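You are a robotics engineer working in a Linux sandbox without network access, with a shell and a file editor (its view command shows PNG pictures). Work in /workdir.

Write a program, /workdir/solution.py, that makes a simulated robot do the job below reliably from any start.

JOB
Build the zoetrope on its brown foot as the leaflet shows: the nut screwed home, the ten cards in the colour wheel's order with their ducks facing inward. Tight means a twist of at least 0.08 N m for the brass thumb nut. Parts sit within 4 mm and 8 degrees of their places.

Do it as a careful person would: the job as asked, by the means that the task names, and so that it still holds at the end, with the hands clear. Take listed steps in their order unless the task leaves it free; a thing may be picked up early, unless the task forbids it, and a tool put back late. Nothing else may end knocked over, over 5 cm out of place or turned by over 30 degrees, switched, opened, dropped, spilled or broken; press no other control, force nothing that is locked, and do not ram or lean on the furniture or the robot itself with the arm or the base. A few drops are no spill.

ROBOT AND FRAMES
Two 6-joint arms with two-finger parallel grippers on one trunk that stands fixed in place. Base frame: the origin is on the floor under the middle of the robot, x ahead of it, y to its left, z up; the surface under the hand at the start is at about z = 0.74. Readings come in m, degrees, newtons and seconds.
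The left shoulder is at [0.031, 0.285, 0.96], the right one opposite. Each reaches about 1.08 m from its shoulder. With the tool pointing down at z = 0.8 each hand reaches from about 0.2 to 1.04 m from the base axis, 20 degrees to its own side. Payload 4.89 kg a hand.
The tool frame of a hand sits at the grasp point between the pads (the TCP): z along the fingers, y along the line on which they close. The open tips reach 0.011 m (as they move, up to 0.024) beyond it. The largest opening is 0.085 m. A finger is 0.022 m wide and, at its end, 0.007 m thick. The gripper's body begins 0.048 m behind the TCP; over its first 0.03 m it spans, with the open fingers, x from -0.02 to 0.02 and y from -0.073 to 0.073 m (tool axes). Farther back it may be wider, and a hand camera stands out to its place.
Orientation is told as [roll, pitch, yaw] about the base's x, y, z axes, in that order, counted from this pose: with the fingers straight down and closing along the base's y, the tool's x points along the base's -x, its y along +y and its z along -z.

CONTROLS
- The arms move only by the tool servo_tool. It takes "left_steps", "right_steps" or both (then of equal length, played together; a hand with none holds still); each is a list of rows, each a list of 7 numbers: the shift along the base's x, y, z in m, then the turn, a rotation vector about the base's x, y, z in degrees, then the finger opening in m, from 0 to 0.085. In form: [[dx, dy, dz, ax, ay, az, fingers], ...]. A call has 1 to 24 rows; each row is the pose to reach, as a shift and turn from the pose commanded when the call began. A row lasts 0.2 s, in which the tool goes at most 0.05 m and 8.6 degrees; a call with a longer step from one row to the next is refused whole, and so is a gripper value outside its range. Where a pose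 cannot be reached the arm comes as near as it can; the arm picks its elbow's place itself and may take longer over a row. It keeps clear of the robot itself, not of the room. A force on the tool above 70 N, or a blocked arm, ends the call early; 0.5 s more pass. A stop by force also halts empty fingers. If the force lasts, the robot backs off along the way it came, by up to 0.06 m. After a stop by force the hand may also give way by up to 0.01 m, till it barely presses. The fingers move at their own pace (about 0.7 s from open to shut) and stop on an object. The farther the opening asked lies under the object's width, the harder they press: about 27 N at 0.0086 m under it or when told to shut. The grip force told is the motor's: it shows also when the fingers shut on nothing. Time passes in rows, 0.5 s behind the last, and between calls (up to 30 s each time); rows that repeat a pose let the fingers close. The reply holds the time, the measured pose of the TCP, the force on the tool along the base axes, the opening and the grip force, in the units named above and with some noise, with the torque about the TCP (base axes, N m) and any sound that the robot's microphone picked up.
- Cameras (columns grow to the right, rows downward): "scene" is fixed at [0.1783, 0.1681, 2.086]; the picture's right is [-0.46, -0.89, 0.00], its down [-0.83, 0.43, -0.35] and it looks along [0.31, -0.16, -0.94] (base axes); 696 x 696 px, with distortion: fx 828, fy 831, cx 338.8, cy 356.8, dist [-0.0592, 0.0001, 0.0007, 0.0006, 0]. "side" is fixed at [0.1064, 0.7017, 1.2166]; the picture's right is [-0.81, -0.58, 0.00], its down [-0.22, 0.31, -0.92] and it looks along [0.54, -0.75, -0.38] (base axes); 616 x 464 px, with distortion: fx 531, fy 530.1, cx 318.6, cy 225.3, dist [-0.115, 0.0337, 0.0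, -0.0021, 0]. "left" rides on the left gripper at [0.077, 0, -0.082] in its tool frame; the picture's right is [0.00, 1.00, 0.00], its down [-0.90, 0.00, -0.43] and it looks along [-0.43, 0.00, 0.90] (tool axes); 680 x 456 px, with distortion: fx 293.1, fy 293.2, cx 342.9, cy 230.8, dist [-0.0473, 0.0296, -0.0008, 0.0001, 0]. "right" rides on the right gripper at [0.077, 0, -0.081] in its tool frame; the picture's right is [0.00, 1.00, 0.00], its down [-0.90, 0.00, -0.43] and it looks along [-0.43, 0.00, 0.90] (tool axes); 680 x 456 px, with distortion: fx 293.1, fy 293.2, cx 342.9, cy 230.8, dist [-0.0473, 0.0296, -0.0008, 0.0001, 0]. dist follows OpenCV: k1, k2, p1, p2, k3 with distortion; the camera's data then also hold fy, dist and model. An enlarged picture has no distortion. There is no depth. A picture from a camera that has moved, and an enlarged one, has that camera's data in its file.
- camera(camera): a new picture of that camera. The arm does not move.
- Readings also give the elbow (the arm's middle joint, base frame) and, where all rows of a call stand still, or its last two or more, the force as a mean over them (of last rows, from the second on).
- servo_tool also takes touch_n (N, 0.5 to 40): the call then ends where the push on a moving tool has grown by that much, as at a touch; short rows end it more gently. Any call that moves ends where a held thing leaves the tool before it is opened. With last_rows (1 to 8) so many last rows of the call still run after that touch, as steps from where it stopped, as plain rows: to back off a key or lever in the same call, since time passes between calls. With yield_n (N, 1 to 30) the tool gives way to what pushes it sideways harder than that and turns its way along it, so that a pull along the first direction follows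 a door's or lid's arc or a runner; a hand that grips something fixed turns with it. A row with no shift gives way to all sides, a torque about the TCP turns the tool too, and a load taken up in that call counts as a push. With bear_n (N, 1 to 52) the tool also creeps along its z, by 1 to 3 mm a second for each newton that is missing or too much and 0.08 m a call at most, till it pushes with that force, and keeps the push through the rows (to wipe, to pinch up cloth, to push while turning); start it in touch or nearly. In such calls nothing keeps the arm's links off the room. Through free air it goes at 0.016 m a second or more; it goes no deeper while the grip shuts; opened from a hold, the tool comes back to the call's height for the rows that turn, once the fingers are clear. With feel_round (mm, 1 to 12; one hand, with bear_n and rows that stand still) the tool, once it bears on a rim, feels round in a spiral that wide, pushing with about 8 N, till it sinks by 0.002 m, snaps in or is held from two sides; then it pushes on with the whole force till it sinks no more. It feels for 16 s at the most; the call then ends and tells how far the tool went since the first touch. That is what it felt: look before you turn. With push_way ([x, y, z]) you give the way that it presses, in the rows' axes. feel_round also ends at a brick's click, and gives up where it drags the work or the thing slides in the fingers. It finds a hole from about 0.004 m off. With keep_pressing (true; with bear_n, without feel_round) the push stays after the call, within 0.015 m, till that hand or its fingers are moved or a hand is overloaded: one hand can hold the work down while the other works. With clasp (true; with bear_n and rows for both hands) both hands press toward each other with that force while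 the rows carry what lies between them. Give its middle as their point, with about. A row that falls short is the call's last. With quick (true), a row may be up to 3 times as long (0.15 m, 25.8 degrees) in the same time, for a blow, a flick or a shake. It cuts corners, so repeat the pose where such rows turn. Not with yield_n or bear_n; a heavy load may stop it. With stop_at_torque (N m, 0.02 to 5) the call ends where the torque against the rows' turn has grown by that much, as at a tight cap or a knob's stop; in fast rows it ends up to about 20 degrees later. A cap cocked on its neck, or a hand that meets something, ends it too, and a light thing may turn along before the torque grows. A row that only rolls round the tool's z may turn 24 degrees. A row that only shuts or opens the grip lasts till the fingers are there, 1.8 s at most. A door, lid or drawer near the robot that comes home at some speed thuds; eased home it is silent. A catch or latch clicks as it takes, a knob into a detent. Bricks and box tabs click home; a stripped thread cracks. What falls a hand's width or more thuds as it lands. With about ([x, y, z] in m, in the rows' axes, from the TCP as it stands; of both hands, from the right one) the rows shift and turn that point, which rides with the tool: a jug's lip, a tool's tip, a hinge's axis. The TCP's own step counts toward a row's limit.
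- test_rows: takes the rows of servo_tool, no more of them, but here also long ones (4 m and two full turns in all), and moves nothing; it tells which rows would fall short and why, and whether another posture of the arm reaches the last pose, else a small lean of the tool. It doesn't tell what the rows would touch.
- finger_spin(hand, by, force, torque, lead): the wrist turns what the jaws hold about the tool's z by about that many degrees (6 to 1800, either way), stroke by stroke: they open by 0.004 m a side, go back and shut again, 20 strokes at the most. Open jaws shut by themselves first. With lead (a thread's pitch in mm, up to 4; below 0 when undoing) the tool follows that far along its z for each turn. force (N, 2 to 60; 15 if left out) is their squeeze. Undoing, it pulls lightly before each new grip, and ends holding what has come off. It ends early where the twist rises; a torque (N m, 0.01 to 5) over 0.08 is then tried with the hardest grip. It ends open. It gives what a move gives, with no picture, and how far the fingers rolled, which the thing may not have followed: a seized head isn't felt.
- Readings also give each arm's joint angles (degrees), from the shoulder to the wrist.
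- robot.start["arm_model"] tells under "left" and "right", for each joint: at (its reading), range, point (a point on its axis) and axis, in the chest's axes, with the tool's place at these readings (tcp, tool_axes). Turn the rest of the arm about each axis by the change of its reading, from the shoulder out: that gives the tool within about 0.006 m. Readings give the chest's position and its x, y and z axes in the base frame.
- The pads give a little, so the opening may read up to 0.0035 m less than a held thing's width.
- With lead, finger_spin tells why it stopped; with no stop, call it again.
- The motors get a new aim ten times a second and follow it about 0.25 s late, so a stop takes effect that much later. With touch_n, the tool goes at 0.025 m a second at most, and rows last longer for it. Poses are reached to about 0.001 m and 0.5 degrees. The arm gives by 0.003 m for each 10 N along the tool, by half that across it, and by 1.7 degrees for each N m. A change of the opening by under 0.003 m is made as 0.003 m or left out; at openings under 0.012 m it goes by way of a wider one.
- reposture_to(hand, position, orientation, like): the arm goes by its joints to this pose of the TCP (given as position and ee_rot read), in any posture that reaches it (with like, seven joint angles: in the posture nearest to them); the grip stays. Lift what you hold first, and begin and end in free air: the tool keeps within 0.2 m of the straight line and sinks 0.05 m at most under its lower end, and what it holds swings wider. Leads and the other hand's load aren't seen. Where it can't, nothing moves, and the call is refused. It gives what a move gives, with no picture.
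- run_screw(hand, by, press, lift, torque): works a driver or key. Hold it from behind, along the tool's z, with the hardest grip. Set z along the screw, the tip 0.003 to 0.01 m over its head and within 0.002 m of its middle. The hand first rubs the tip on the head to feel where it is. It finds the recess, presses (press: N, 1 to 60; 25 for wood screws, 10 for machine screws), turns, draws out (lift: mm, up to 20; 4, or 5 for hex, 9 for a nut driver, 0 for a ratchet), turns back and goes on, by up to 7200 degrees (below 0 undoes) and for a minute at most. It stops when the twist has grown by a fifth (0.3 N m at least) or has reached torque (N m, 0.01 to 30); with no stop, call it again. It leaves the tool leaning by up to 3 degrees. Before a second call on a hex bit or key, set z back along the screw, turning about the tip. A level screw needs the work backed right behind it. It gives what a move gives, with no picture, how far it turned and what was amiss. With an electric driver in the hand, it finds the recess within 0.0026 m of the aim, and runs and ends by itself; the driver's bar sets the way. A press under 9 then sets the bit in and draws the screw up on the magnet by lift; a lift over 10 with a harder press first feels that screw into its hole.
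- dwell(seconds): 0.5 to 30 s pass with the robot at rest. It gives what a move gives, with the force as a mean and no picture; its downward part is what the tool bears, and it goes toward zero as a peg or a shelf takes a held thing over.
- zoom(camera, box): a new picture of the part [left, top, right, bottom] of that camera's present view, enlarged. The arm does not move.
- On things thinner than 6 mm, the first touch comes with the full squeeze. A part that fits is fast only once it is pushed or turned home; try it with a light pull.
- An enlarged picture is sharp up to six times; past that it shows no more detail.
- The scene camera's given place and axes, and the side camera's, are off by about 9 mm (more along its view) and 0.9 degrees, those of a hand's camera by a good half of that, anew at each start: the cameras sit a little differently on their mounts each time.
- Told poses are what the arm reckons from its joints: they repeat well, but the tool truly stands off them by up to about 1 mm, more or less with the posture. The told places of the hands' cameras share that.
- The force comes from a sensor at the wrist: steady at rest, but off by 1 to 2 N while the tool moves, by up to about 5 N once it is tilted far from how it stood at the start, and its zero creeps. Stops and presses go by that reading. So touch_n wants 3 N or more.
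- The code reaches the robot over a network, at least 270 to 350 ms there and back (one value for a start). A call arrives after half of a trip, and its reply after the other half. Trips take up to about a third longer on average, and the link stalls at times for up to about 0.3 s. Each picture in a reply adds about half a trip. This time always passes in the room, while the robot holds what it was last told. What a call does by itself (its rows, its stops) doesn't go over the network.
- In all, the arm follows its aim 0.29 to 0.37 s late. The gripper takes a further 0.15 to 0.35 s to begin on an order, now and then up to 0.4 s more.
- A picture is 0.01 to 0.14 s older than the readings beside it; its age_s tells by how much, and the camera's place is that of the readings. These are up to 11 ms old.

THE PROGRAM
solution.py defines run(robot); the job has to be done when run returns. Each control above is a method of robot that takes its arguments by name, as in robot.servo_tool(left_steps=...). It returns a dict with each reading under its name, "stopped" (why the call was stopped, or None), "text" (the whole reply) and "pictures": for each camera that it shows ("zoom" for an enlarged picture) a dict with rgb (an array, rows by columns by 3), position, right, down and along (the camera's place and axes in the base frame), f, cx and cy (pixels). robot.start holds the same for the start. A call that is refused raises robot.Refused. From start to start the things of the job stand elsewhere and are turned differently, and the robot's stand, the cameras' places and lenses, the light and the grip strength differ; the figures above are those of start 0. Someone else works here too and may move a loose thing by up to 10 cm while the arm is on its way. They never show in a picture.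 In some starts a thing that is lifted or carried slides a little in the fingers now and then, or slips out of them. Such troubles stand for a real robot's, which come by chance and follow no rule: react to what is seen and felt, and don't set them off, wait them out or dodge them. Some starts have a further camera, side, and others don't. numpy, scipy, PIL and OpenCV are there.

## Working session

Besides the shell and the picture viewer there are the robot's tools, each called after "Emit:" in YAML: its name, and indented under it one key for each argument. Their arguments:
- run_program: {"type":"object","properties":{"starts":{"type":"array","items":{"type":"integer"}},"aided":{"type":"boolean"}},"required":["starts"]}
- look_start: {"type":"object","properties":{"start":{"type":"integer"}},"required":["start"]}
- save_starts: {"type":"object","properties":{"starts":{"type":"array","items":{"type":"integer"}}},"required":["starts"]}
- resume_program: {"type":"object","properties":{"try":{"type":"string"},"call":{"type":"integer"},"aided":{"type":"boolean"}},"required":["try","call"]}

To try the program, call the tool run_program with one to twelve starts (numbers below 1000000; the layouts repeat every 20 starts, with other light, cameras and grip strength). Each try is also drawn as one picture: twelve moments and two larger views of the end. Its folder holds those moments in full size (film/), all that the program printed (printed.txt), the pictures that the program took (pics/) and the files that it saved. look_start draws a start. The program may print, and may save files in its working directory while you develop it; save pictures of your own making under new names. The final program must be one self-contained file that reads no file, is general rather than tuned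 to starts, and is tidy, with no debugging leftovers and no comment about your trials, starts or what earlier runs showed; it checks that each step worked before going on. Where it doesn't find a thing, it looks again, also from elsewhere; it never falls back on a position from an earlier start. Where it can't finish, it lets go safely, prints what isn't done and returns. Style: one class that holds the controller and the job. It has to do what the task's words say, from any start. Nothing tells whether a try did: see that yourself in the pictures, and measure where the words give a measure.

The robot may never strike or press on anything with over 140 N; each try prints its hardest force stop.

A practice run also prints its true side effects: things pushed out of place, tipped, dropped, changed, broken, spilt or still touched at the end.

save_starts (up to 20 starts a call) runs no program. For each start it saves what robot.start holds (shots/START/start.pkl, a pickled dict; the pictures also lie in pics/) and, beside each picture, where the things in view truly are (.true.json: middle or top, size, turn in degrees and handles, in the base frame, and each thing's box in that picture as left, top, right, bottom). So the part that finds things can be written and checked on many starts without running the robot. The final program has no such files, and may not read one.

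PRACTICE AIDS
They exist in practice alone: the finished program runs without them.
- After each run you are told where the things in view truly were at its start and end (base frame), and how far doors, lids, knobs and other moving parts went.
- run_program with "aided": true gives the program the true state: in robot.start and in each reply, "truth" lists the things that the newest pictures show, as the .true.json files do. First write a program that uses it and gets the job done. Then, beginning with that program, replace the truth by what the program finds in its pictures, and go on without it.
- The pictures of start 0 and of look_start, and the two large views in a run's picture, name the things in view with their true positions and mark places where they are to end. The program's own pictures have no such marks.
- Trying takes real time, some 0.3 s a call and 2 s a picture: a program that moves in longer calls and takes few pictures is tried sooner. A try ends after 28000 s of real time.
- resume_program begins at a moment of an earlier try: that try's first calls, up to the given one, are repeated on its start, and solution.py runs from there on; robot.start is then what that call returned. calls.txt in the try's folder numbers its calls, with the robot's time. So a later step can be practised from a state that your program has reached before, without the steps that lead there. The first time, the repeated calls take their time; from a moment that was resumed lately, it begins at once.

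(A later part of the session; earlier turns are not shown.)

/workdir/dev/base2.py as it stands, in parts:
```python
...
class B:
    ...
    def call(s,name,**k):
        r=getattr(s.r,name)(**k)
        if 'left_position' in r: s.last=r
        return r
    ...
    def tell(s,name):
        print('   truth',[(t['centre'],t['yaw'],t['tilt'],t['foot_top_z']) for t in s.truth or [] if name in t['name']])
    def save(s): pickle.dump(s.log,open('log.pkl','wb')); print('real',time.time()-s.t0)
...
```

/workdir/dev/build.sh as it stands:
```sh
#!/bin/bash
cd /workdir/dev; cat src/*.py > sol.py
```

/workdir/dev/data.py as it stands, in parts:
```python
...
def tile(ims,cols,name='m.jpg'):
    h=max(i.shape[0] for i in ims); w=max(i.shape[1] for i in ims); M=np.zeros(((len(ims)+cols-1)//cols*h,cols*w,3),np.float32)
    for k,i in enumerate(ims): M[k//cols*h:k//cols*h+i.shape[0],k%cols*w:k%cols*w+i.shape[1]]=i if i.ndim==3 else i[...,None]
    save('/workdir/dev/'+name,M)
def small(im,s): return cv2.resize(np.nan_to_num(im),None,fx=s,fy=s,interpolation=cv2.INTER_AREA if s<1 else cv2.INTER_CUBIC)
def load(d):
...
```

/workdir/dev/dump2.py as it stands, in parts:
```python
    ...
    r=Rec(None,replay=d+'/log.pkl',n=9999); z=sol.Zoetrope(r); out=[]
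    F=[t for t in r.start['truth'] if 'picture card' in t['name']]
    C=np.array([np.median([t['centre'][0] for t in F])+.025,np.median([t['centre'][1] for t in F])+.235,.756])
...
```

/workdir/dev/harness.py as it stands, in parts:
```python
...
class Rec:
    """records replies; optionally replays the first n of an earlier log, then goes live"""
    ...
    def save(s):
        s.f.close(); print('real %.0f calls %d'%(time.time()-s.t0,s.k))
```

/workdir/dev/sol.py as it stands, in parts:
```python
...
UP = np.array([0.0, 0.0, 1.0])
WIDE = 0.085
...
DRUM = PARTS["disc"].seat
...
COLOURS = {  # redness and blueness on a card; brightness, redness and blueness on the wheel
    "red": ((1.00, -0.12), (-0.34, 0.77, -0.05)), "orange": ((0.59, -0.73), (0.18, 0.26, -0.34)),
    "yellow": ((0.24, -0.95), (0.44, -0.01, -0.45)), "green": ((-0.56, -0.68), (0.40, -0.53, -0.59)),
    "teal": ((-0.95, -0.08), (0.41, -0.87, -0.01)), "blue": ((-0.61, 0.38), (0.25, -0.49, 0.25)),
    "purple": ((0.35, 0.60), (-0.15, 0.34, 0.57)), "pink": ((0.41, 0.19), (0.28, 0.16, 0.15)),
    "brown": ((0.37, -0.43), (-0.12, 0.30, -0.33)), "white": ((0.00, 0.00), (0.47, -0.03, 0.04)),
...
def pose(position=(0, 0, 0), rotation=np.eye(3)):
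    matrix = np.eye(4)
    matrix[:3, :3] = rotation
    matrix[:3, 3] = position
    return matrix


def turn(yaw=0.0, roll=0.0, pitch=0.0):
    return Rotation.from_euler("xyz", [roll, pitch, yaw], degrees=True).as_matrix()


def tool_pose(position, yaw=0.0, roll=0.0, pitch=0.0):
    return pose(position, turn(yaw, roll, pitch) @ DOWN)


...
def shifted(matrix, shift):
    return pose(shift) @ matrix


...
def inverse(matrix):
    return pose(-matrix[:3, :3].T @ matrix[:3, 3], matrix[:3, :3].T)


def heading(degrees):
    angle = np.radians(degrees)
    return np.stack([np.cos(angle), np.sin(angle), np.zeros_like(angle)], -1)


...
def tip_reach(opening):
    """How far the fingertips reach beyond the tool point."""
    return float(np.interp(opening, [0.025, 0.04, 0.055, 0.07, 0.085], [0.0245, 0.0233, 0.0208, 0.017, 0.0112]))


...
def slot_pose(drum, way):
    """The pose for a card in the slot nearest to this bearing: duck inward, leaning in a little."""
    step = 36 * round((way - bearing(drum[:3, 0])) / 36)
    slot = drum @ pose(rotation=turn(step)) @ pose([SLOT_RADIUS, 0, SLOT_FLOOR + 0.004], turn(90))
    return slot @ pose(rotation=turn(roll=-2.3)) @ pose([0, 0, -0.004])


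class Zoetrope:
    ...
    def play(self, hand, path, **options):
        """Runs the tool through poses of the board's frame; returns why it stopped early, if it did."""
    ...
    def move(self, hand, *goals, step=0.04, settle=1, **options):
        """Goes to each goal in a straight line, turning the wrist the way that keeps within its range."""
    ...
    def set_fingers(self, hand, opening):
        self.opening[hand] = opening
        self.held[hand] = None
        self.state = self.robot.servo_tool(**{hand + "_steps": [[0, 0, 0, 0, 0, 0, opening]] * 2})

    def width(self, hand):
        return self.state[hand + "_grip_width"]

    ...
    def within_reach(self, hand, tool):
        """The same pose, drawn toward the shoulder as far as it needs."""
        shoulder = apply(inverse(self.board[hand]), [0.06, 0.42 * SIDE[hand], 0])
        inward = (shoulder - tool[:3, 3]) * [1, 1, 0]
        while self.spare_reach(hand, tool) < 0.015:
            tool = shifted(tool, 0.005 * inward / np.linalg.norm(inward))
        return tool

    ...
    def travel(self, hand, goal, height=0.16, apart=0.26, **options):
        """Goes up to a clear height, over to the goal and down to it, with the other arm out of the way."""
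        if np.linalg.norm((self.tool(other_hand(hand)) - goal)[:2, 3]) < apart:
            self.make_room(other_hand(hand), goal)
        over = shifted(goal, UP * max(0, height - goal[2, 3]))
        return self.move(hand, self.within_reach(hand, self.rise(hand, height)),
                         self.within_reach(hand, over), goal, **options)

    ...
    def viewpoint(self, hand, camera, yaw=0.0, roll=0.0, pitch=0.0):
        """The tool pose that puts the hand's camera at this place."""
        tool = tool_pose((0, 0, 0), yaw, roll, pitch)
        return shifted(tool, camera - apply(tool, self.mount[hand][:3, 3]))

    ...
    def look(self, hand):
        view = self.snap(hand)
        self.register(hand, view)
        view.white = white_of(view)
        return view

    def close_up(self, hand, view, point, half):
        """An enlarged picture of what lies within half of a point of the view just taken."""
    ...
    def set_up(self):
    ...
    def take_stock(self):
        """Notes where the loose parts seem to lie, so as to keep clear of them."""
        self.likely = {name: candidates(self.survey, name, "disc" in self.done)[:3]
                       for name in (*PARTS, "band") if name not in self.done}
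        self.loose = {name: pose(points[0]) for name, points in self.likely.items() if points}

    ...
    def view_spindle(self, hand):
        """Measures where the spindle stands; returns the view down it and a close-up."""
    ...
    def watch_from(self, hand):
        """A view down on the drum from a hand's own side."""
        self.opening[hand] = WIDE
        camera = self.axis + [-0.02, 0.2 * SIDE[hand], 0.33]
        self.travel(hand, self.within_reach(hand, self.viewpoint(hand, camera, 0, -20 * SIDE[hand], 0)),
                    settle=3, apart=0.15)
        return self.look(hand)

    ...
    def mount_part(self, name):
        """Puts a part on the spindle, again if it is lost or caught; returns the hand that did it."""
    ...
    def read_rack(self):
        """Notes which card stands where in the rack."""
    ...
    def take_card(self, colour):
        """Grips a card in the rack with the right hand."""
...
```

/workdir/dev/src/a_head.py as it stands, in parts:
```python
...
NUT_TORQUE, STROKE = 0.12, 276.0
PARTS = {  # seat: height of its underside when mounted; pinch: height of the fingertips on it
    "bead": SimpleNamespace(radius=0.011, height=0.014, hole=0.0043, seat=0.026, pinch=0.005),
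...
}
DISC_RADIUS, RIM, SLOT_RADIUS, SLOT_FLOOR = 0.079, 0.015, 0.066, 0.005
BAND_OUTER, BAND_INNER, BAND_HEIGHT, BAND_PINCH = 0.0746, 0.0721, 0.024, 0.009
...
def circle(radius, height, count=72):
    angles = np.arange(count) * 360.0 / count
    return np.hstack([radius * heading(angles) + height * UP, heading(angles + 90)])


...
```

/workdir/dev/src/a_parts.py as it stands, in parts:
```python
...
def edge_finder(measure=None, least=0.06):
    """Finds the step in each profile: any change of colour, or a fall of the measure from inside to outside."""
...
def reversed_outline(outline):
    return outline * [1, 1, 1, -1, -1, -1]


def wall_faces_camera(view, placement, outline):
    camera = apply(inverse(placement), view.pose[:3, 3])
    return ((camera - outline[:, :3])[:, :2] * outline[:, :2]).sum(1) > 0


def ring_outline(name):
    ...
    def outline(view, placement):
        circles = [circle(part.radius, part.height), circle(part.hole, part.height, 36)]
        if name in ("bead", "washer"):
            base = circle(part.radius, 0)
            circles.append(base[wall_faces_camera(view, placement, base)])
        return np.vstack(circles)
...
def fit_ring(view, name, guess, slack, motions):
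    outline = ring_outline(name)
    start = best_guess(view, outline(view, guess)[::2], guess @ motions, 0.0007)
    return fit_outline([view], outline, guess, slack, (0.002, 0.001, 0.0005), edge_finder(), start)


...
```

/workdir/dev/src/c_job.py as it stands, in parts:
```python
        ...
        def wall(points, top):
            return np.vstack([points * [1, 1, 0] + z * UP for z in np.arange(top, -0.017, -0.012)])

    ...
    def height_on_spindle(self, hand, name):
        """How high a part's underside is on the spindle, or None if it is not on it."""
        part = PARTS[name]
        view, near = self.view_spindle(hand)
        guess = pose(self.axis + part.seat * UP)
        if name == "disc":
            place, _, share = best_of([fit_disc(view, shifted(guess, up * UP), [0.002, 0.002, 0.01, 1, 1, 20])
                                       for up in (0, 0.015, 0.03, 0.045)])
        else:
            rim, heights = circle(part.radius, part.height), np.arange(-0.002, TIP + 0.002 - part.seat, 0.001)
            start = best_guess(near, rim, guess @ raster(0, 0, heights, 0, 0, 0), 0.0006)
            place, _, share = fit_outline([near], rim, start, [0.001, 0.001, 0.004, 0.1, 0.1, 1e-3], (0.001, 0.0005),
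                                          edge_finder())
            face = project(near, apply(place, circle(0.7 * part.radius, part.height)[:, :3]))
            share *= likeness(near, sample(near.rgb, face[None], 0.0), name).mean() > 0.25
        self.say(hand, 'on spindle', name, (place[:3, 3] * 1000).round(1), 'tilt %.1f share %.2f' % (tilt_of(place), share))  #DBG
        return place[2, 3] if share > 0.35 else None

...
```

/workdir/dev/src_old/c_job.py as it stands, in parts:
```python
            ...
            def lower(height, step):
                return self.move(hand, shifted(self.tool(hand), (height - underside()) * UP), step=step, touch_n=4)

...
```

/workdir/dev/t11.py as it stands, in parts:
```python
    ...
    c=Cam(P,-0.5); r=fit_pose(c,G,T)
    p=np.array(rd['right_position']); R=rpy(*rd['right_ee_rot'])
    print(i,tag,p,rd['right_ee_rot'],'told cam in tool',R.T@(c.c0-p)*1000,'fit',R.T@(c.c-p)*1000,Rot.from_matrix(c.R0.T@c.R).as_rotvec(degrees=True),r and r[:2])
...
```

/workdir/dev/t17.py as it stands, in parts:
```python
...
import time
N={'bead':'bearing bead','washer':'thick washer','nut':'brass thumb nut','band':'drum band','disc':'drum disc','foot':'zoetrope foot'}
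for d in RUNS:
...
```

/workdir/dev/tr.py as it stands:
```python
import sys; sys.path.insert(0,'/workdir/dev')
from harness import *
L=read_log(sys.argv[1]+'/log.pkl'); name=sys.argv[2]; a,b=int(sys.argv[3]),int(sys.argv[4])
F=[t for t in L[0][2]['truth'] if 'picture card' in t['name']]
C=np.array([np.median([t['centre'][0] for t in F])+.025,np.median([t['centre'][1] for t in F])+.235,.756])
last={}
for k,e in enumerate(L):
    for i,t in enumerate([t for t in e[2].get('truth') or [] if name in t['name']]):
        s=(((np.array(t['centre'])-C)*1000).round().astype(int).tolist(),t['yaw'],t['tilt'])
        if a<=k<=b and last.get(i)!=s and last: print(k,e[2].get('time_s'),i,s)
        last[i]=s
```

```bash
cd /workdir/dev; python - <<'E'
p='src/a_head.py'; s=open(p).read()
a=s.index('PARTS = {'); b=s.index('DISC_RADIUS, RIM')
s=s[:a]+'''PARTS = {  # heights: of its wall's edges, of the fingertips on it, and of its underside when mounted
    "bead": SimpleNamespace(radius=0.011, height=0.014, hole=0.0043, wall=(0.0, 0.014), pinch=0.005, seat=0.026),
    "disc": SimpleNamespace(radius=0.014, height=0.040, hole=0.0043, wall=(0.005, 0.04), pinch=0.017, seat=0.040),
    "washer": SimpleNamespace(radius=0.013, height=0.008, hole=0.0043, wall=(0.0, 0.008), pinch=0.002, seat=0.080),
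    "nut": SimpleNamespace(radius=0.0128, height=0.014, hole=0.0033, wall=(0.0046, 0.0134), pinch=0.004, seat=0.089),
}
'''+s[b:]
open(p,'w').write(s)
p='src/a_parts.py'; s=open(p).read()
a=s.index('        circles = [circle(part.radius'); b=s.index('    return outline\n\n\ndef band_outline')
s=s[:a]+'''        lower, upper = (circle(part.radius, height) for height in part.wall)
        return np.vstack([upper, circle(part.hole, part.height, 36), lower[wall_faces_camera(view, placement, lower)]])
'''+s[b:]
s=s.replace("(0.002, 0.001, 0.0005), edge_finder(), start)","(0.002, 0.001, 0.0007), edge_finder(), start)")
open(p,'w').write(s)
p='src/c_job.py'; s=open(p).read()
s=s.replace("rim, heights = circle(part.radius, part.height),","rim, heights = circle(part.radius, part.wall[1]),")
s=s.replace("[0.001, 0.001, 0.004, 0.1, 0.1, 1e-3], (0.001, 0.0005),","[0.001, 0.001, 0.004, 0.1, 0.1, 1e-3], (0.001, 0.0008),")
open(p,'w').write(s)
E
./build.sh; grep -n "STOP\|SOUND\|cand nut\|measure nut" ../runs/013_start318/dbg.txt | tail -22 | cut -c1-190; python tr.py ../runs/013_start318 nut 160 245; cd ..; for s in 301 307 308 309 316; do grep -h "measure disc\|measure band\|held disc\|held washer\|held bead\|SOUND" runs/013_start$s/dbg.txt | cut -d'|' -f1 | cut -c1-110; done
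```

```text
44:   cand nut [([84.0, -75.0], np.float64(0.0), 0.43)]
45:[125 249s] r measure nut [ 85.  -74.9   0.1] tilt 0.0 share 0.64 [0.64 0.61] | tcp [ 85.  -75.4  89. ] [14.9 -0.1 -0.1] F [-0.4, 0.4, -0.5] w 0.041
49:[138 273s] r STOP stopped in row 5 (right hand): the force on the tool changed by as much as was asked; the commanded pose now l | tcp [-58.6  -0.  128.8] [14.9  0.2  3.5] F [0.9, -1.0, -
50:[139 281s] r STOP stopped in row 3 (right hand): it sank and bears again, or is held from two sides; the commanded pose is now t | tcp [-59.1  -0.3 124.2] [14.9  0.4  2.9] F [1.4, 1.5, -0
59:[159 312s] r STOP stopped in row 8 (right hand): the force on the tool changed by as much as was asked; the commanded pose now l | tcp [-59.9  -0.1 129.3] [14.9 -0.   0.1] F [-0.3, 0.4, 0
65:[171 331s] r STOP stopped in row 4 (right hand): the held thing left the tool; the commanded pose is now the measured one | tcp [-60.2   1.  153.8] [15.  0. -0.] F [-0.6, -0.6, -0.7] w 0.
68:   cand nut []
69:[180 342s] r measure nut [ 81.7 -73.4  -0. ] tilt 0.0 share 0.07 [0.07] | tcp [ 70.4 -86.1 159.9] [0.2 0.  0.1] F [-0.6, 0.5, -0.6] w 0.0853
70:   cand nut [([-69.0, 44.0], np.float64(0.045), 0.38), ([35.0, -280.0], np.float64(0.016), 0.2), ([98.0, -346.0], np.float64(0.0), 0.18)]
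72:   cand nut [([-69.0, 43.0], np.float64(0.045), 0.54)]
73:[201 379s] l measure nut [-69.3  43.3  45. ] tilt 0.0 share 0.26 [0.24 0.26] | tcp [-48.6  43.7 160.4] [-0.2 -0.2  0.1] F [-0.2, 0.0, -0.1] w 0.085
74:   cand nut [([56.0, -310.0], np.float64(0.016), 0.2), ([55.0, -284.0], np.float64(0.016), 0.19), ([78.0, -318.0], np.float64(0.0), 0.16)]
75:[206 384s] r measure nut [  60.3 -306.9   16. ] tilt 0.0 share 0.13 [0.04 0.13 0.13] | tcp [  55.2 -279.7  160.2] [0.1 0.  0.2] F [-0.3, -0.6, -0.1] w 0.0853
76:   cand nut []
77:[209 388s] r measure nut [  98.  -342.7    0. ] tilt 0.0 share 0.08 [0.08] | tcp [ 112.  -345.8  160.4] [0.1 0.  0.1] F [0.0, 0.6, 0.2] w 0.0853
78:   cand nut [([-70.0, 44.0], np.float64(0.045), 0.37), ([45.0, -289.0], np.float64(0.016), 0.22), ([49.0, -272.0], np.float64(0.016), 0.16)]
80:   cand nut [([-69.0, 43.0], np.float64(0.045), 0.46)]
81:[229 423s] l measure nut [-69.3  43.5  45. ] tilt 0.0 share 0.29 [0.29 0.26] | tcp [-49.6  44.2 160. ] [ 0.3 -0.2  0. ] F [-0.3, 0.1, 0.5] w 0.085
82:   cand nut [([55.0, -308.0], np.float64(0.016), 0.24), ([54.0, -284.0], np.float64(0.016), 0.22)]
83:[234 427s] r measure nut [  55.3 -310.6   16. ] tilt 0.0 share 0.17 [0.1  0.17 0.13] | tcp [  64.8 -288.8  159.8] [0.1 0.4 0.1] F [-1.0, 0.0, 0.1] w 0.0853
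84:   cand nut [([54.0, -286.0], np.float64(0.016), 0.23), ([55.0, -311.0], np.float64(0.016), 0.22), ([74.0, -322.0], np.float64(0.0), 0.16)]
85:[239 431s] r measure nut [  55.8 -312.5   16. ] tilt 0.0 share 0.25 [0.09 0.19 0.25] | tcp [  69.4 -271.4  159.9] [ 0.1 -0.1 -0.1] F [-0.6, 0.1, -0.3] w 0.0853
170 329.4 0 ([-60, 1, 102], 140.0, 0)
171 331.2 0 ([-69, 47, 54], 135.0, 36)
[54 116s] l held bead [-0.2  0.1  0.5  0.1  0.1 -0. ] share 0.85 
[68 141s] l measure disc [-115.1  181.    -0.1] tilt 0.1 share 0.86 [0.86] 
[71 145s] l measure disc [-114.9  181.1   -0. ] tilt 0.0 share 0.87 [0.87] 
[77 157s] l held disc [  0.5   0.3   0.2   0.2  -0.3 -13.8] share 0.86 
[102 198s] l held washer [ 0.3  0.1  0.6  0.2  0.1 -0. ] share 0.99 
[60 131s] l held bead [-0.4  0.3  0.4  0.1  0.  -0. ] share 0.83 
[75 166s] l measure disc [-108.1  208.9   -0.4] tilt 0.2 share 0.77 [0.77] 
[78 170s] l measure disc [-107.9  209.1   -0.3] tilt 0.1 share 0.80 [0.8] 
[84 184s] l held disc [ -0.    0.4   0.2  -0.1   0.4 -14.1] share 0.82 
[112 242s] r held washer [ 1.  -0.9  0.8 -0.1 -0.1 -0. ] share 0.97 
[54 119s] l held bead [-1.1 -0.6  0.5 -0.1  0.2  0. ] share 0.83 
[72 153s] l measure disc [-172.3  178.1   -2. ] tilt 10.5 share 0.70 [0.7  0.21 0.07] 
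[77 159s] l measure disc [-172.3  178.5   -1.7] tilt 10.9 share 0.62 [0.62 0.23 0.07] 
[83 174s] l held disc [-0.9 -0.5 -0.2 -0.1  0.3 -2.5] share 0.63 
[108 219s] r held washer [ 0.3  0.1  0.1 -0.3 -0.4 -0. ] share 0.99 
[54 117s] l held bead [ 0.1  0.3  0.1 -0.2  0.1  0. ] share 0.83 
[69 144s] l measure disc [-70.  195.   -0.1] tilt 0.1 share 0.88 [0.88] 
[72 148s] l measure disc [-70.  195.1  -0.1] tilt 0.0 share 0.87 [0.87] 
[78 160s] l held disc [  0.9   0.2   0.   -0.2  -0.  -14. ] share 0.91 
[105 223s] r held washer [ 1.1 -0.4  0.2  0.1 -0.7  0. ] share 0.97 
[61 135s] r held bead [ 0.2 -0.9  0.5 -0.6  0.1  0. ] share 0.92 
[77 166s] l measure disc [-165.9  195.9   -0.5] tilt 11.5 share 0.74 [0.74] 
[80 171s] l measure disc [-165.9  196.    -0.4] tilt 11.5 share 0.78 [0.78] 
[86 184s] l held disc [-0.1 -0.3  0.1 -0.3 -0.  14.9] share 0.79 
[110 228s] r held washer [ 0.2 -0.8  0.7 -0.6  0.1  0. ] share 0.98 
```

```bash
cd /workdir; cat >> dev/harness.py <<'E'
class Dropper:
    """lets go of the held thing after so many further rows, as a slip would"""
    def __init__(s,robot): s.r=robot; s.start=robot.start; s.Refused=robot.Refused; s.left=None; s.w={}
    def __getattr__(s,name): return getattr(s.r,name)
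    def servo_tool(s,**k):
        h='left' if 'left_steps' in k else 'right'; rows=k[h+'_steps']
        if s.left is not None and s.hand==h and rows[0][6]<s.w[h]:
            if s.left<len(rows):
                n=s.left; s.left=None; rows=rows+[rows[-1]]*3; grip=rows[0][6]
                rows=rows[:n]+[r[:6]+[max(.013,s.w[h]+.008)] for r in rows[n:n+3]]
                s.r.servo_tool(**{h+'_steps':rows[:24]}); r=dict(s.r.servo_tool(**{h+'_steps':[[0]*6+[grip]]*5})); r['stopped']='INJECTED drop'; s.w[h]=r[h+'_grip_width']; return r
            s.left-=len(rows)
        r=s.r.servo_tool(**k); s.w[h]=r[h+'_grip_width']; return r
E
cat > solution.py <<'E'
import sys, traceback, pickle, copy
sys.path.insert(0,'/workdir/dev')
from sol import *
from harness import Rec, Dropper
np.set_printoptions(precision=4,suppress=True,linewidth=200)
def pk(v):
    v=copy.copy(v); v.rgb=v.rgb.astype(np.uint8); v.hidden=v.hidden.astype(np.uint8); return v
class Z(Zoetrope):
    def build(self):
        self.set_up(); self.read_rack()
        self.travel("right", self.within_reach("right", tool_pose([0.09, -0.2, 0.23])))
        self.survey.append(self.look("right")); self.take_stock(); self.view_spindle("right")
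        for name in ("bead","disc"):
            self.mount_part(name); self.done.append(name)
        self.watch_from("left")
        # edge squeeze
        t=self.rack["pink"]@tool_pose([0,0,.072-.015+tip_reach(.036)],-90)
        self.opening["right"]=.046; self.travel("right",shifted(t,.03*UP)); self.move("right",t,step=.005,touch_n=4)
        for o in (.034,.032,.030,0.0):
            self.set_fingers("right",o); print('edge',o,self.width("right"),self.state["right_finger_force"])
        self.state=self.robot.dwell(seconds=2); print(self.state['text'][-300:])
        self.set_fingers("right",.046); self.move("right",shifted(t,.04*UP))
        data=[]
        for colour in self.rng.permutation(list(COLOURS))[:6]:
            if not self.take_card(colour): print('no card',colour); continue
            self.dropper.hand="right"; n=self.dropper.left=int(self.rng.integers(5,26))
            guess=pose(self.axis+DRUM*UP,turn(-90)); outside=shifted(slot_pose(guess,-90),.028*UP+.02*heading(-90))
            self.move("right",self.tool("right")@pose([0,0,-.016]),step=.005,settle=0)
            tool=outside@inverse(self.held["right"]); self.travel("right",tool,tool[2,3]+.028,settle=2,apart=.15)
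            if self.dropper.left is not None: self.play("right",[self.tool("right")]*12)
            lost=self.tool("right")[:3,3]*[1,1,0]; self.set_fingers("right",.018); self.opening["right"]=WIDE
            V=[]
            for off,yaw in (((-.13,0),0),((-.03,-.11),30),((-.03,.11),-30),((0.03,0),0)):
                self.travel("right",self.within_reach("right",self.viewpoint("right",lost+[*off,.27],yaw)),.19,settle=2,apart=.15)
                v=self.look("right"); V.append(pk(self.close_up("right",v,lost,.12)))
            F=self.robot.truth; C=np.array(F['bearing bead']['centre'])-self.axis; C[2]=.756
            T=[{**t,'p':np.array(t['centre'])-C} for t in self.robot.now if t['name']=='picture card']
            t=T[list(COLOURS).index(colour)] if len(T)==10 else None
            print('DROP',colour,n,(lost*1000).round(),len(T),t and ((t['p']*1000).round(),t['yaw'],t['tilt'],t['foot_top_z']))
            data.append((str(colour),lost,V,t,T,dict(self.rack))); pickle.dump(data,open('drops.pkl','wb'))
def run(robot):
    keep=sys.stdout; sys.stdout=open('dbg.txt','w',buffering=1); msg='ok'
    d=Dropper(robot); r=Rec(d); z=Z(r); z.dropper=d; z.rng=np.random.default_rng(int(abs(r.start['left_position'][0])*1e6+abs(r.start['right_position'][1])*1e4))
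    try: z.run()
    except Exception as e: traceback.print_exc(file=sys.stdout); msg=repr(e)
    r.save(); sys.stdout=keep; print(msg, z.done[-1:])
E
```

```text
(no output)
```

Emit:
run_program:
  starts: [320,323,326,331,334]
  aided: true

```text
start 320: the program ran to its end; ended at 436 s after 229 calls; force stops 0; side effects: none; picture: runs/014_start320/film.png
truly, at the start (base frame, m): bearing bead middle [0.73, -0.04, 0.763], turned -109.0 degrees; drum disc middle [0.524, 0.173, 0.776], turned 31.0 degrees; picture card middle [0.73, -0.19, 0.796], turned -90.0 degrees; picture card middle [0.58, -0.31, 0.796], turned -90.0 degrees; picture card middle [0.73, -0.31, 0.796], turned -90.0 degrees; picture card middle [0.58, -0.19, 0.796], turned -90.0 degrees; picture card middle [0.655, -0.28, 0.796], turned -90.0 degrees; picture card middle [0.655, -0.16, 0.796], turned -90.0 degrees; picture card middle [0.73, -0.25, 0.796], turned -90.0 degrees; picture card middle [0.58, -0.25, 0.796], turned -90.0 degrees; picture card middle [0.655, -0.22, 0.796], turned -90.0 degrees; picture card middle [0.655, -0.34, 0.796], turned -90.0 degrees; drum band middle [0.791, 0.331, 0.768], turned -8.0 degrees; thick washer middle [0.786, -0.201, 0.76], turned -75.0 degrees; brass thumb nut middle [0.824, -0.012, 0.763], turned -144.0 degrees; zoetrope foot middle [0.62, -0.015, 0.807], turned -90.0 degrees
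truly, at the end (base frame, m): bearing bead middle [0.62, -0.015, 0.789], turned -96.0 degrees; drum disc middle [0.62, -0.015, 0.816], turned 23.0 degrees; picture card middle [0.73, -0.19, 0.796], turned -90.0 degrees; picture card middle [0.657, -0.095, 0.757], turned 110.0 degrees; picture card middle [0.73, -0.31, 0.796], turned -90.0 degrees; picture card middle [0.578, -0.19, 0.796], turned -90.0 degrees; picture card middle [0.655, -0.28, 0.796], turned -90.0 degrees; picture card middle [0.663, -0.075, 0.763], turned 113.0 degrees; picture card middle [0.73, -0.25, 0.796], turned -90.0 degrees; picture card middle [0.579, -0.223, 0.807], turned -106.0 degrees; picture card middle [0.61, -0.129, 0.771], turned -137.0 degrees; picture card middle [0.606, -0.374, 0.77], turned -1.0 degrees; drum band middle [0.791, 0.331, 0.768], turned -8.0 degrees; thick washer middle [0.786, -0.201, 0.76], turned -75.0 degrees; brass thumb nut middle [0.824, -0.012, 0.763], turned -144.0 degrees; orange t-shirt middle [0.694, 0.557, 0.778], its own corners (two of the hem, then the upper outer ends) [[0.65, 0.572, 0.745], [0.705, 0.575, 0.745], [0.793, 0.576, 0.745], [0.649, 0.506, 0.745]], the middle of its top edge [0.723, 0.555, 0.801], 19% lying open
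ok ['disc']

start 323: the program ran to its end; ended at 442 s after 230 calls; force stops 0; side effects: none; picture: runs/014_start323/film.png
truly, at the start (base frame, m): bearing bead middle [0.911, 0.109, 0.763], turned -45.0 degrees; drum disc middle [0.71, 0.18, 0.776], turned -90.0 degrees; picture card middle [0.83, -0.19, 0.796], turned -90.0 degrees; picture card middle [0.68, -0.31, 0.796], turned -90.0 degrees; picture card middle [0.83, -0.31, 0.796], turned -90.0 degrees; picture card middle [0.68, -0.19, 0.796], turned -90.0 degrees; picture card middle [0.755, -0.28, 0.796], turned -90.0 degrees; picture card middle [0.755, -0.16, 0.796], turned -90.0 degrees; picture card middle [0.83, -0.25, 0.796], turned -90.0 degrees; picture card middle [0.68, -0.25, 0.796], turned -90.0 degrees; picture card middle [0.755, -0.22, 0.796], turned -90.0 degrees; picture card middle [0.755, -0.34, 0.796], turned -90.0 degrees; drum band middle [0.958, 0.313, 0.766], turned -32.0 degrees; thick washer middle [0.881, -0.217, 0.76], turned 27.0 degrees; brass thumb nut middle [0.841, 0.06, 0.763], turned 72.0 degrees; zoetrope foot middle [0.72, -0.015, 0.807], turned -90.0 degrees
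truly, at the end (base frame, m): bearing bead middle [0.72, -0.015, 0.789], turned -52.0 degrees; drum disc middle [0.72, -0.015, 0.816], turned -93.0 degrees; picture card middle [0.83, -0.166, 0.79], turned -118.0 degrees; picture card middle [0.72, -0.251, 0.773], turned -108.0 degrees; picture card middle [0.793, -0.274, 0.773], turned -90.0 degrees; picture card middle [0.721, -0.107, 0.79], turned 175.0 degrees; picture card middle [0.757, -0.28, 0.796], turned -90.0 degrees; picture card middle [0.755, -0.16, 0.796], turned -90.0 degrees; picture card middle [0.832, -0.25, 0.796], turned -90.0 degrees; picture card middle [0.716, -0.226, 0.775], turned -91.0 degrees; picture card middle [0.757, -0.22, 0.796], turned -90.0 degrees; picture card middle [0.755, -0.34, 0.796], turned -90.0 degrees; drum band middle [0.958, 0.313, 0.766], turned -32.0 degrees; thick washer middle [0.881, -0.217, 0.76], turned 27.0 degrees; brass thumb nut middle [0.841, 0.06, 0.763], turned 72.0 degrees; orange t-shirt middle [0.794, 0.557, 0.778], its own corners (two of the hem, then the upper outer ends) [[0.75, 0.572, 0.745], [0.805, 0.575, 0.745], [0.893, 0.576, 0.745], [0.749, 0.505, 0.745]], the middle of its top edge [0.824, 0.555, 0.801], 19% lying open
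ok ['disc']

start 326: the program ran to its end; ended at 427 s after 229 calls; force stops 0; side effects: none; picture: runs/014_start326/film.png
truly, at the start (base frame, m): bearing bead middle [0.721, -0.15, 0.763], turned 157.0 degrees; drum disc middle [0.577, 0.109, 0.776], turned 85.0 degrees; picture card middle [0.78, -0.24, 0.796], turned -90.0 degrees; picture card middle [0.63, -0.36, 0.796], turned -90.0 degrees; picture card middle [0.78, -0.36, 0.796], turned -90.0 degrees; picture card middle [0.63, -0.24, 0.796], turned -90.0 degrees; picture card middle [0.705, -0.33, 0.796], turned -90.0 degrees; picture card middle [0.705, -0.21, 0.796], turned -90.0 degrees; picture card middle [0.78, -0.3, 0.796], turned -90.0 degrees; picture card middle [0.63, -0.3, 0.796], turned -90.0 degrees; picture card middle [0.705, -0.27, 0.796], turned -90.0 degrees; picture card middle [0.705, -0.39, 0.796], turned -90.0 degrees; drum band middle [0.81, 0.235, 0.768], turned -90.0 degrees; thick washer middle [0.83, -0.177, 0.76], turned -102.0 degrees; brass thumb nut middle [0.843, 0.07, 0.763], turned -139.0 degrees; zoetrope foot middle [0.67, -0.065, 0.807], turned -90.0 degrees
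truly, at the end (base frame, m): bearing bead middle [0.67, -0.065, 0.789], turned -93.0 degrees; drum disc middle [0.67, -0.064, 0.816], turned 82.0 degrees; picture card middle [0.689, -0.175, 0.786], turned -128.0 degrees; picture card middle [0.63, -0.36, 0.796], turned -90.0 degrees; picture card middle [0.659, -0.175, 0.777], turned -171.0 degrees; picture card middle [0.628, -0.24, 0.796], turned -90.0 degrees; picture card middle [0.705, -0.33, 0.796], turned -90.0 degrees; picture card middle [0.707, -0.213, 0.797], turned -90.0 degrees; picture card middle [0.774, -0.29, 0.808], turned -92.0 degrees; picture card middle [0.641, -0.238, 0.808], turned -121.0 degrees; picture card middle [0.672, -0.176, 0.78], turned -153.0 degrees; picture card middle [0.705, -0.39, 0.796], turned -90.0 degrees; drum band middle [0.81, 0.235, 0.768], turned -90.0 degrees; thick washer middle [0.83, -0.177, 0.76], turned -102.0 degrees; brass thumb nut middle [0.843, 0.07, 0.763], turned -139.0 degrees; orange t-shirt middle [0.744, 0.507, 0.778], its own corners (two of the hem, then the upper outer ends) [[0.7, 0.522, 0.745], [0.755, 0.525, 0.745], [0.843, 0.526, 0.745], [0.699, 0.456, 0.745]], the middle of its top edge [0.773, 0.505, 0.801], 19% lying open
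ok ['disc']

start 331: the program ran to its end; ended at 443 s after 229 calls; force stops 0; side effects: none; picture: runs/014_start331/film.png
truly, at the start (base frame, m): bearing bead middle [0.86, -0.144, 0.763], turned 127.0 degrees; drum disc middle [0.664, 0.172, 0.776], turned -175.0 degrees; picture card middle [0.83, -0.19, 0.796], turned -90.0 degrees; picture card middle [0.68, -0.31, 0.796], turned -90.0 degrees; picture card middle [0.83, -0.31, 0.796], turned -90.0 degrees; picture card middle [0.68, -0.19, 0.796], turned -90.0 degrees; picture card middle [0.755, -0.28, 0.796], turned -90.0 degrees; picture card middle [0.755, -0.16, 0.796], turned -90.0 degrees; picture card middle [0.83, -0.25, 0.796], turned -90.0 degrees; picture card middle [0.68, -0.25, 0.796], turned -90.0 degrees; picture card middle [0.755, -0.22, 0.796], turned -90.0 degrees; picture card middle [0.755, -0.34, 0.796], turned -90.0 degrees; drum band middle [0.928, 0.309, 0.768], turned 169.0 degrees; thick washer middle [0.836, 0.002, 0.76], turned -112.0 degrees; brass thumb nut middle [0.907, -0.224, 0.763], turned -112.0 degrees; zoetrope foot middle [0.72, -0.015, 0.807], turned -90.0 degrees
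truly, at the end (base frame, m): bearing bead middle [0.72, -0.015, 0.789], turned 143.0 degrees; drum disc middle [0.72, -0.015, 0.816], turned 177.0 degrees; picture card middle [0.83, -0.19, 0.796], turned -90.0 degrees; picture card middle [0.68, -0.31, 0.796], turned -90.0 degrees; picture card middle [0.83, -0.31, 0.796], turned -90.0 degrees; picture card middle [0.731, -0.108, 0.79], turned 155.0 degrees; picture card middle [0.757, -0.28, 0.796], turned -90.0 degrees; picture card middle [0.658, -0.1, 0.774], turned 34.0 degrees; picture card middle [0.775, -0.114, 0.757], turned -90.0 degrees; picture card middle [0.716, -0.249, 0.773], turned -90.0 degrees; picture card middle [0.73, -0.104, 0.791], turned 170.0 degrees; picture card middle [0.741, -0.345, 0.773], turned 179.0 degrees; drum band middle [0.928, 0.309, 0.768], turned 169.0 degrees; thick washer middle [0.836, 0.002, 0.76], turned -112.0 degrees; brass thumb nut middle [0.907, -0.224, 0.763], turned -112.0 degrees; orange t-shirt middle [0.794, 0.557, 0.778], its own corners (two of the hem, then the upper outer ends) [[0.75, 0.572, 0.745], [0.805, 0.575, 0.745], [0.893, 0.576, 0.745], [0.749, 0.505, 0.745]], the middle of its top edge [0.824, 0.555, 0.801], 19% lying open
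ok ['disc']

start 334: the program ran to its end; ended at 415 s after 227 calls; force stops 0; side effects: none; picture: runs/014_start334/film.png
truly, at the start (base frame, m): bearing bead middle [0.679, -0.046, 0.763], turned 43.0 degrees; drum disc middle [0.505, 0.194, 0.776], turned -122.0 degrees; picture card middle [0.68, -0.19, 0.796], turned -90.0 degrees; picture card middle [0.53, -0.31, 0.796], turned -90.0 degrees; picture card middle [0.68, -0.31, 0.796], turned -90.0 degrees; picture card middle [0.53, -0.19, 0.796], turned -90.0 degrees; picture card middle [0.605, -0.28, 0.796], turned -90.0 degrees; picture card middle [0.605, -0.16, 0.796], turned -90.0 degrees; picture card middle [0.68, -0.25, 0.796], turned -90.0 degrees; picture card middle [0.53, -0.25, 0.796], turned -90.0 degrees; picture card middle [0.605, -0.22, 0.796], turned -90.0 degrees; picture card middle [0.605, -0.34, 0.796], turned -90.0 degrees; drum band middle [0.765, 0.329, 0.766], turned -60.0 degrees; thick washer middle [0.663, 0.074, 0.76], turned 68.0 degrees; brass thumb nut middle [0.765, -0.227, 0.763], turned 83.0 degrees; zoetrope foot middle [0.57, -0.015, 0.807], turned -90.0 degrees
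truly, at the end (base frame, m): bearing bead middle [0.57, -0.014, 0.789], turned 47.0 degrees; drum disc middle [0.57, -0.015, 0.816], turned -142.0 degrees; picture card middle [0.643, -0.159, 0.773], turned -90.0 degrees; picture card middle [0.53, -0.31, 0.796], turned -90.0 degrees; picture card middle [0.68, -0.31, 0.796], turned -90.0 degrees; picture card middle [0.573, -0.105, 0.79], turned 169.0 degrees; picture card middle [0.572, -0.111, 0.8], turned 172.0 degrees; picture card middle [0.603, -0.16, 0.796], turned -90.0 degrees; picture card middle [0.575, -0.111, 0.787], turned 179.0 degrees; picture card middle [0.525, -0.124, 0.773], turned -135.0 degrees; picture card middle [0.605, -0.22, 0.796], turned -90.0 degrees; picture card middle [0.553, -0.164, 0.775], turned -134.0 degrees; drum band middle [0.765, 0.329, 0.766], turned -60.0 degrees; thick washer middle [0.663, 0.074, 0.76], turned 68.0 degrees; brass thumb nut middle [0.765, -0.227, 0.763], turned 83.0 degrees; orange t-shirt middle [0.644, 0.557, 0.778], its own corners (two of the hem, then the upper outer ends) [[0.6, 0.572, 0.745], [0.655, 0.575, 0.745], [0.743, 0.576, 0.745], [0.599, 0.506, 0.745]], the middle of its top edge [0.673, 0.555, 0.801], 19% lying open
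ok ['disc']
```

```bash
cd /workdir/runs; grep -h "^edge" 014_start320/dbg.txt; grep -h "DROP\|no card\|Trace\|Stopped" 014*/dbg.txt | cut -c1-160
```

```text
edge 0.034 0.0361 10.8
edge 0.032 0.0361 18.8
edge 0.03 0.0361 30.7
edge 0.0 0.0361 38.6
DROP yellow 6 [  33. -262.    0.] 10 (array([  50., -295.,   40.]), -90.0, 0, [0.76, 0.832])
DROP brown 13 [ -49. -121.    0.] 10 (array([ -71., -114.,   15.]), -136.0, 105, [0.756, 0.787])
DROP orange 17 [-60. -83.   0.] 10 (array([-23., -80.,   1.]), 110.0, 90, [0.756, 0.758])
DROP blue 25 [-61. -84.   0.] 10 (array([-17., -60.,   7.]), 113.0, 97, [0.757, 0.769])
DROP white 7 [ -33. -270.    0.] 10 (array([ -74., -359.,   14.]), -1.0, 111, [0.756, 0.784])
DROP pink 8 [ -87. -184.    0.] 10 (array([-101., -208.,   51.]), -106.0, 12, [0.772, 0.843])
DROP red 6 [  32. -160.    0.] 10 (array([  50., -151.,   34.]), -118.0, 90, [0.772, 0.808])
DROP pink 9 [ -85. -177.    0.] 10 (array([ -99., -202.,   51.]), -108.0, 12, [0.772, 0.843])
DROP orange 10 [ -80. -189.    0.] 10 (array([ -86., -227.,   52.]), -119.0, 1, [0.772, 0.844])
DROP yellow 8 [  14. -225.    0.] 10 (array([  13., -259.,   17.]), -90.0, 90, [0.772, 0.774])
DROP teal 6 [ -30. -237.    0.] 10 (array([ -23., -265.,   40.]), -90.0, 3, [0.76, 0.832])
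DROP green 14 [ -70. -104.    0.] 10 (array([-59., -92.,  34.]), 175.0, 43, [0.755, 0.825])
DROP brown 18 [-60. -84.   0.] 10 (array([-59., -89.,  36.]), -175.0, 0, [0.756, 0.828])
DROP purple 7 [  25. -199.    0.] 10 (array([  44., -225.,   52.]), -92.0, 2, [0.772, 0.844])
DROP teal 12 [ -28. -258.    0.] 10 (array([ -25., -265.,   40.]), -90.0, 0, [0.76, 0.832])
DROP red 16 [-61. -83.   0.] 10 (array([ -38., -115.,   32.]), -162.0, 29, [0.756, 0.82])
DROP yellow 23 [-61. -84.   0.] 10 (array([ -71., -110.,   21.]), -171.0, 67, [0.755, 0.798])
DROP pink 9 [ -83. -172.    0.] 10 (array([ -89., -173.,   52.]), -121.0, 10, [0.772, 0.843])
DROP purple 21 [-61. -83.   0.] 10 (array([ -9., -85.,  18.]), 101.0, 90, [0.756, 0.792])
DROP pink 6 [ -94. -212.    0.] 10 (array([ -63., -234.,   17.]), -91.0, 90, [0.772, 0.774])
DROP blue 19 [-60. -84.   0.] 10 (array([-121.,  -85.,   18.]), 99.0, 90, [0.756, 0.792])
DROP brown 25 [-60. -84.   0.] 10 (array([-52., -90.,  35.]), 156.0, 24, [0.756, 0.826])
DROP green 15 [-66. -97.   0.] 10 (array([-49., -93.,  34.]), 155.0, 43, [0.755, 0.825])
DROP white 8 [ -36. -251.    0.] 10 (array([ -39., -330.,   17.]), 179.0, 90, [0.772, 0.774])
DROP red 10 [  -1. -133.    0.] 10 (array([  13., -145.,   17.]), -90.0, 90, [0.772, 0.774])
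DROP green 14 [ -69. -105.    0.] 10 (array([-58., -92.,  34.]), 169.0, 40, [0.755, 0.824])
DROP purple 18 [-60. -83.   0.] 10 (array([-56., -97.,  31.]), -178.0, 33, [0.756, 0.817])
DROP pink 14 [ -67. -108.    0.] 10 (array([ -71., -134.,   52.]), -152.0, 0, [0.772, 0.844])
DROP white 14 [ -53. -140.    0.] 10 (array([ -76., -148.,   19.]), -135.0, 87, [0.772, 0.778])
DROP teal 22 [-60. -83.   0.] 10 (array([-58., -97.,  44.]), 172.0, 46, [0.772, 0.829])
```

```bash
cd /workdir/dev; cat > t29.py <<'E'
from data import *
D=[e for f in sorted(glob.glob('../runs/014*/drops.pkl')) for e in pickle.load(open(f,'rb'))]
def un(e):
    import copy; V=[]
    for v in e[2]:
        v=copy.copy(v); v.rgb=v.rgb.astype(np.float32); v.hidden=v.hidden.astype(np.float32); V.append(v)
    return V
if __name__=='__main__':
    tile([small(v.rgb,.55) for i in (1,5,11,17,22,28) for v in un(D[i])],4)
E
python t29.py
```

```text
(no output)
```

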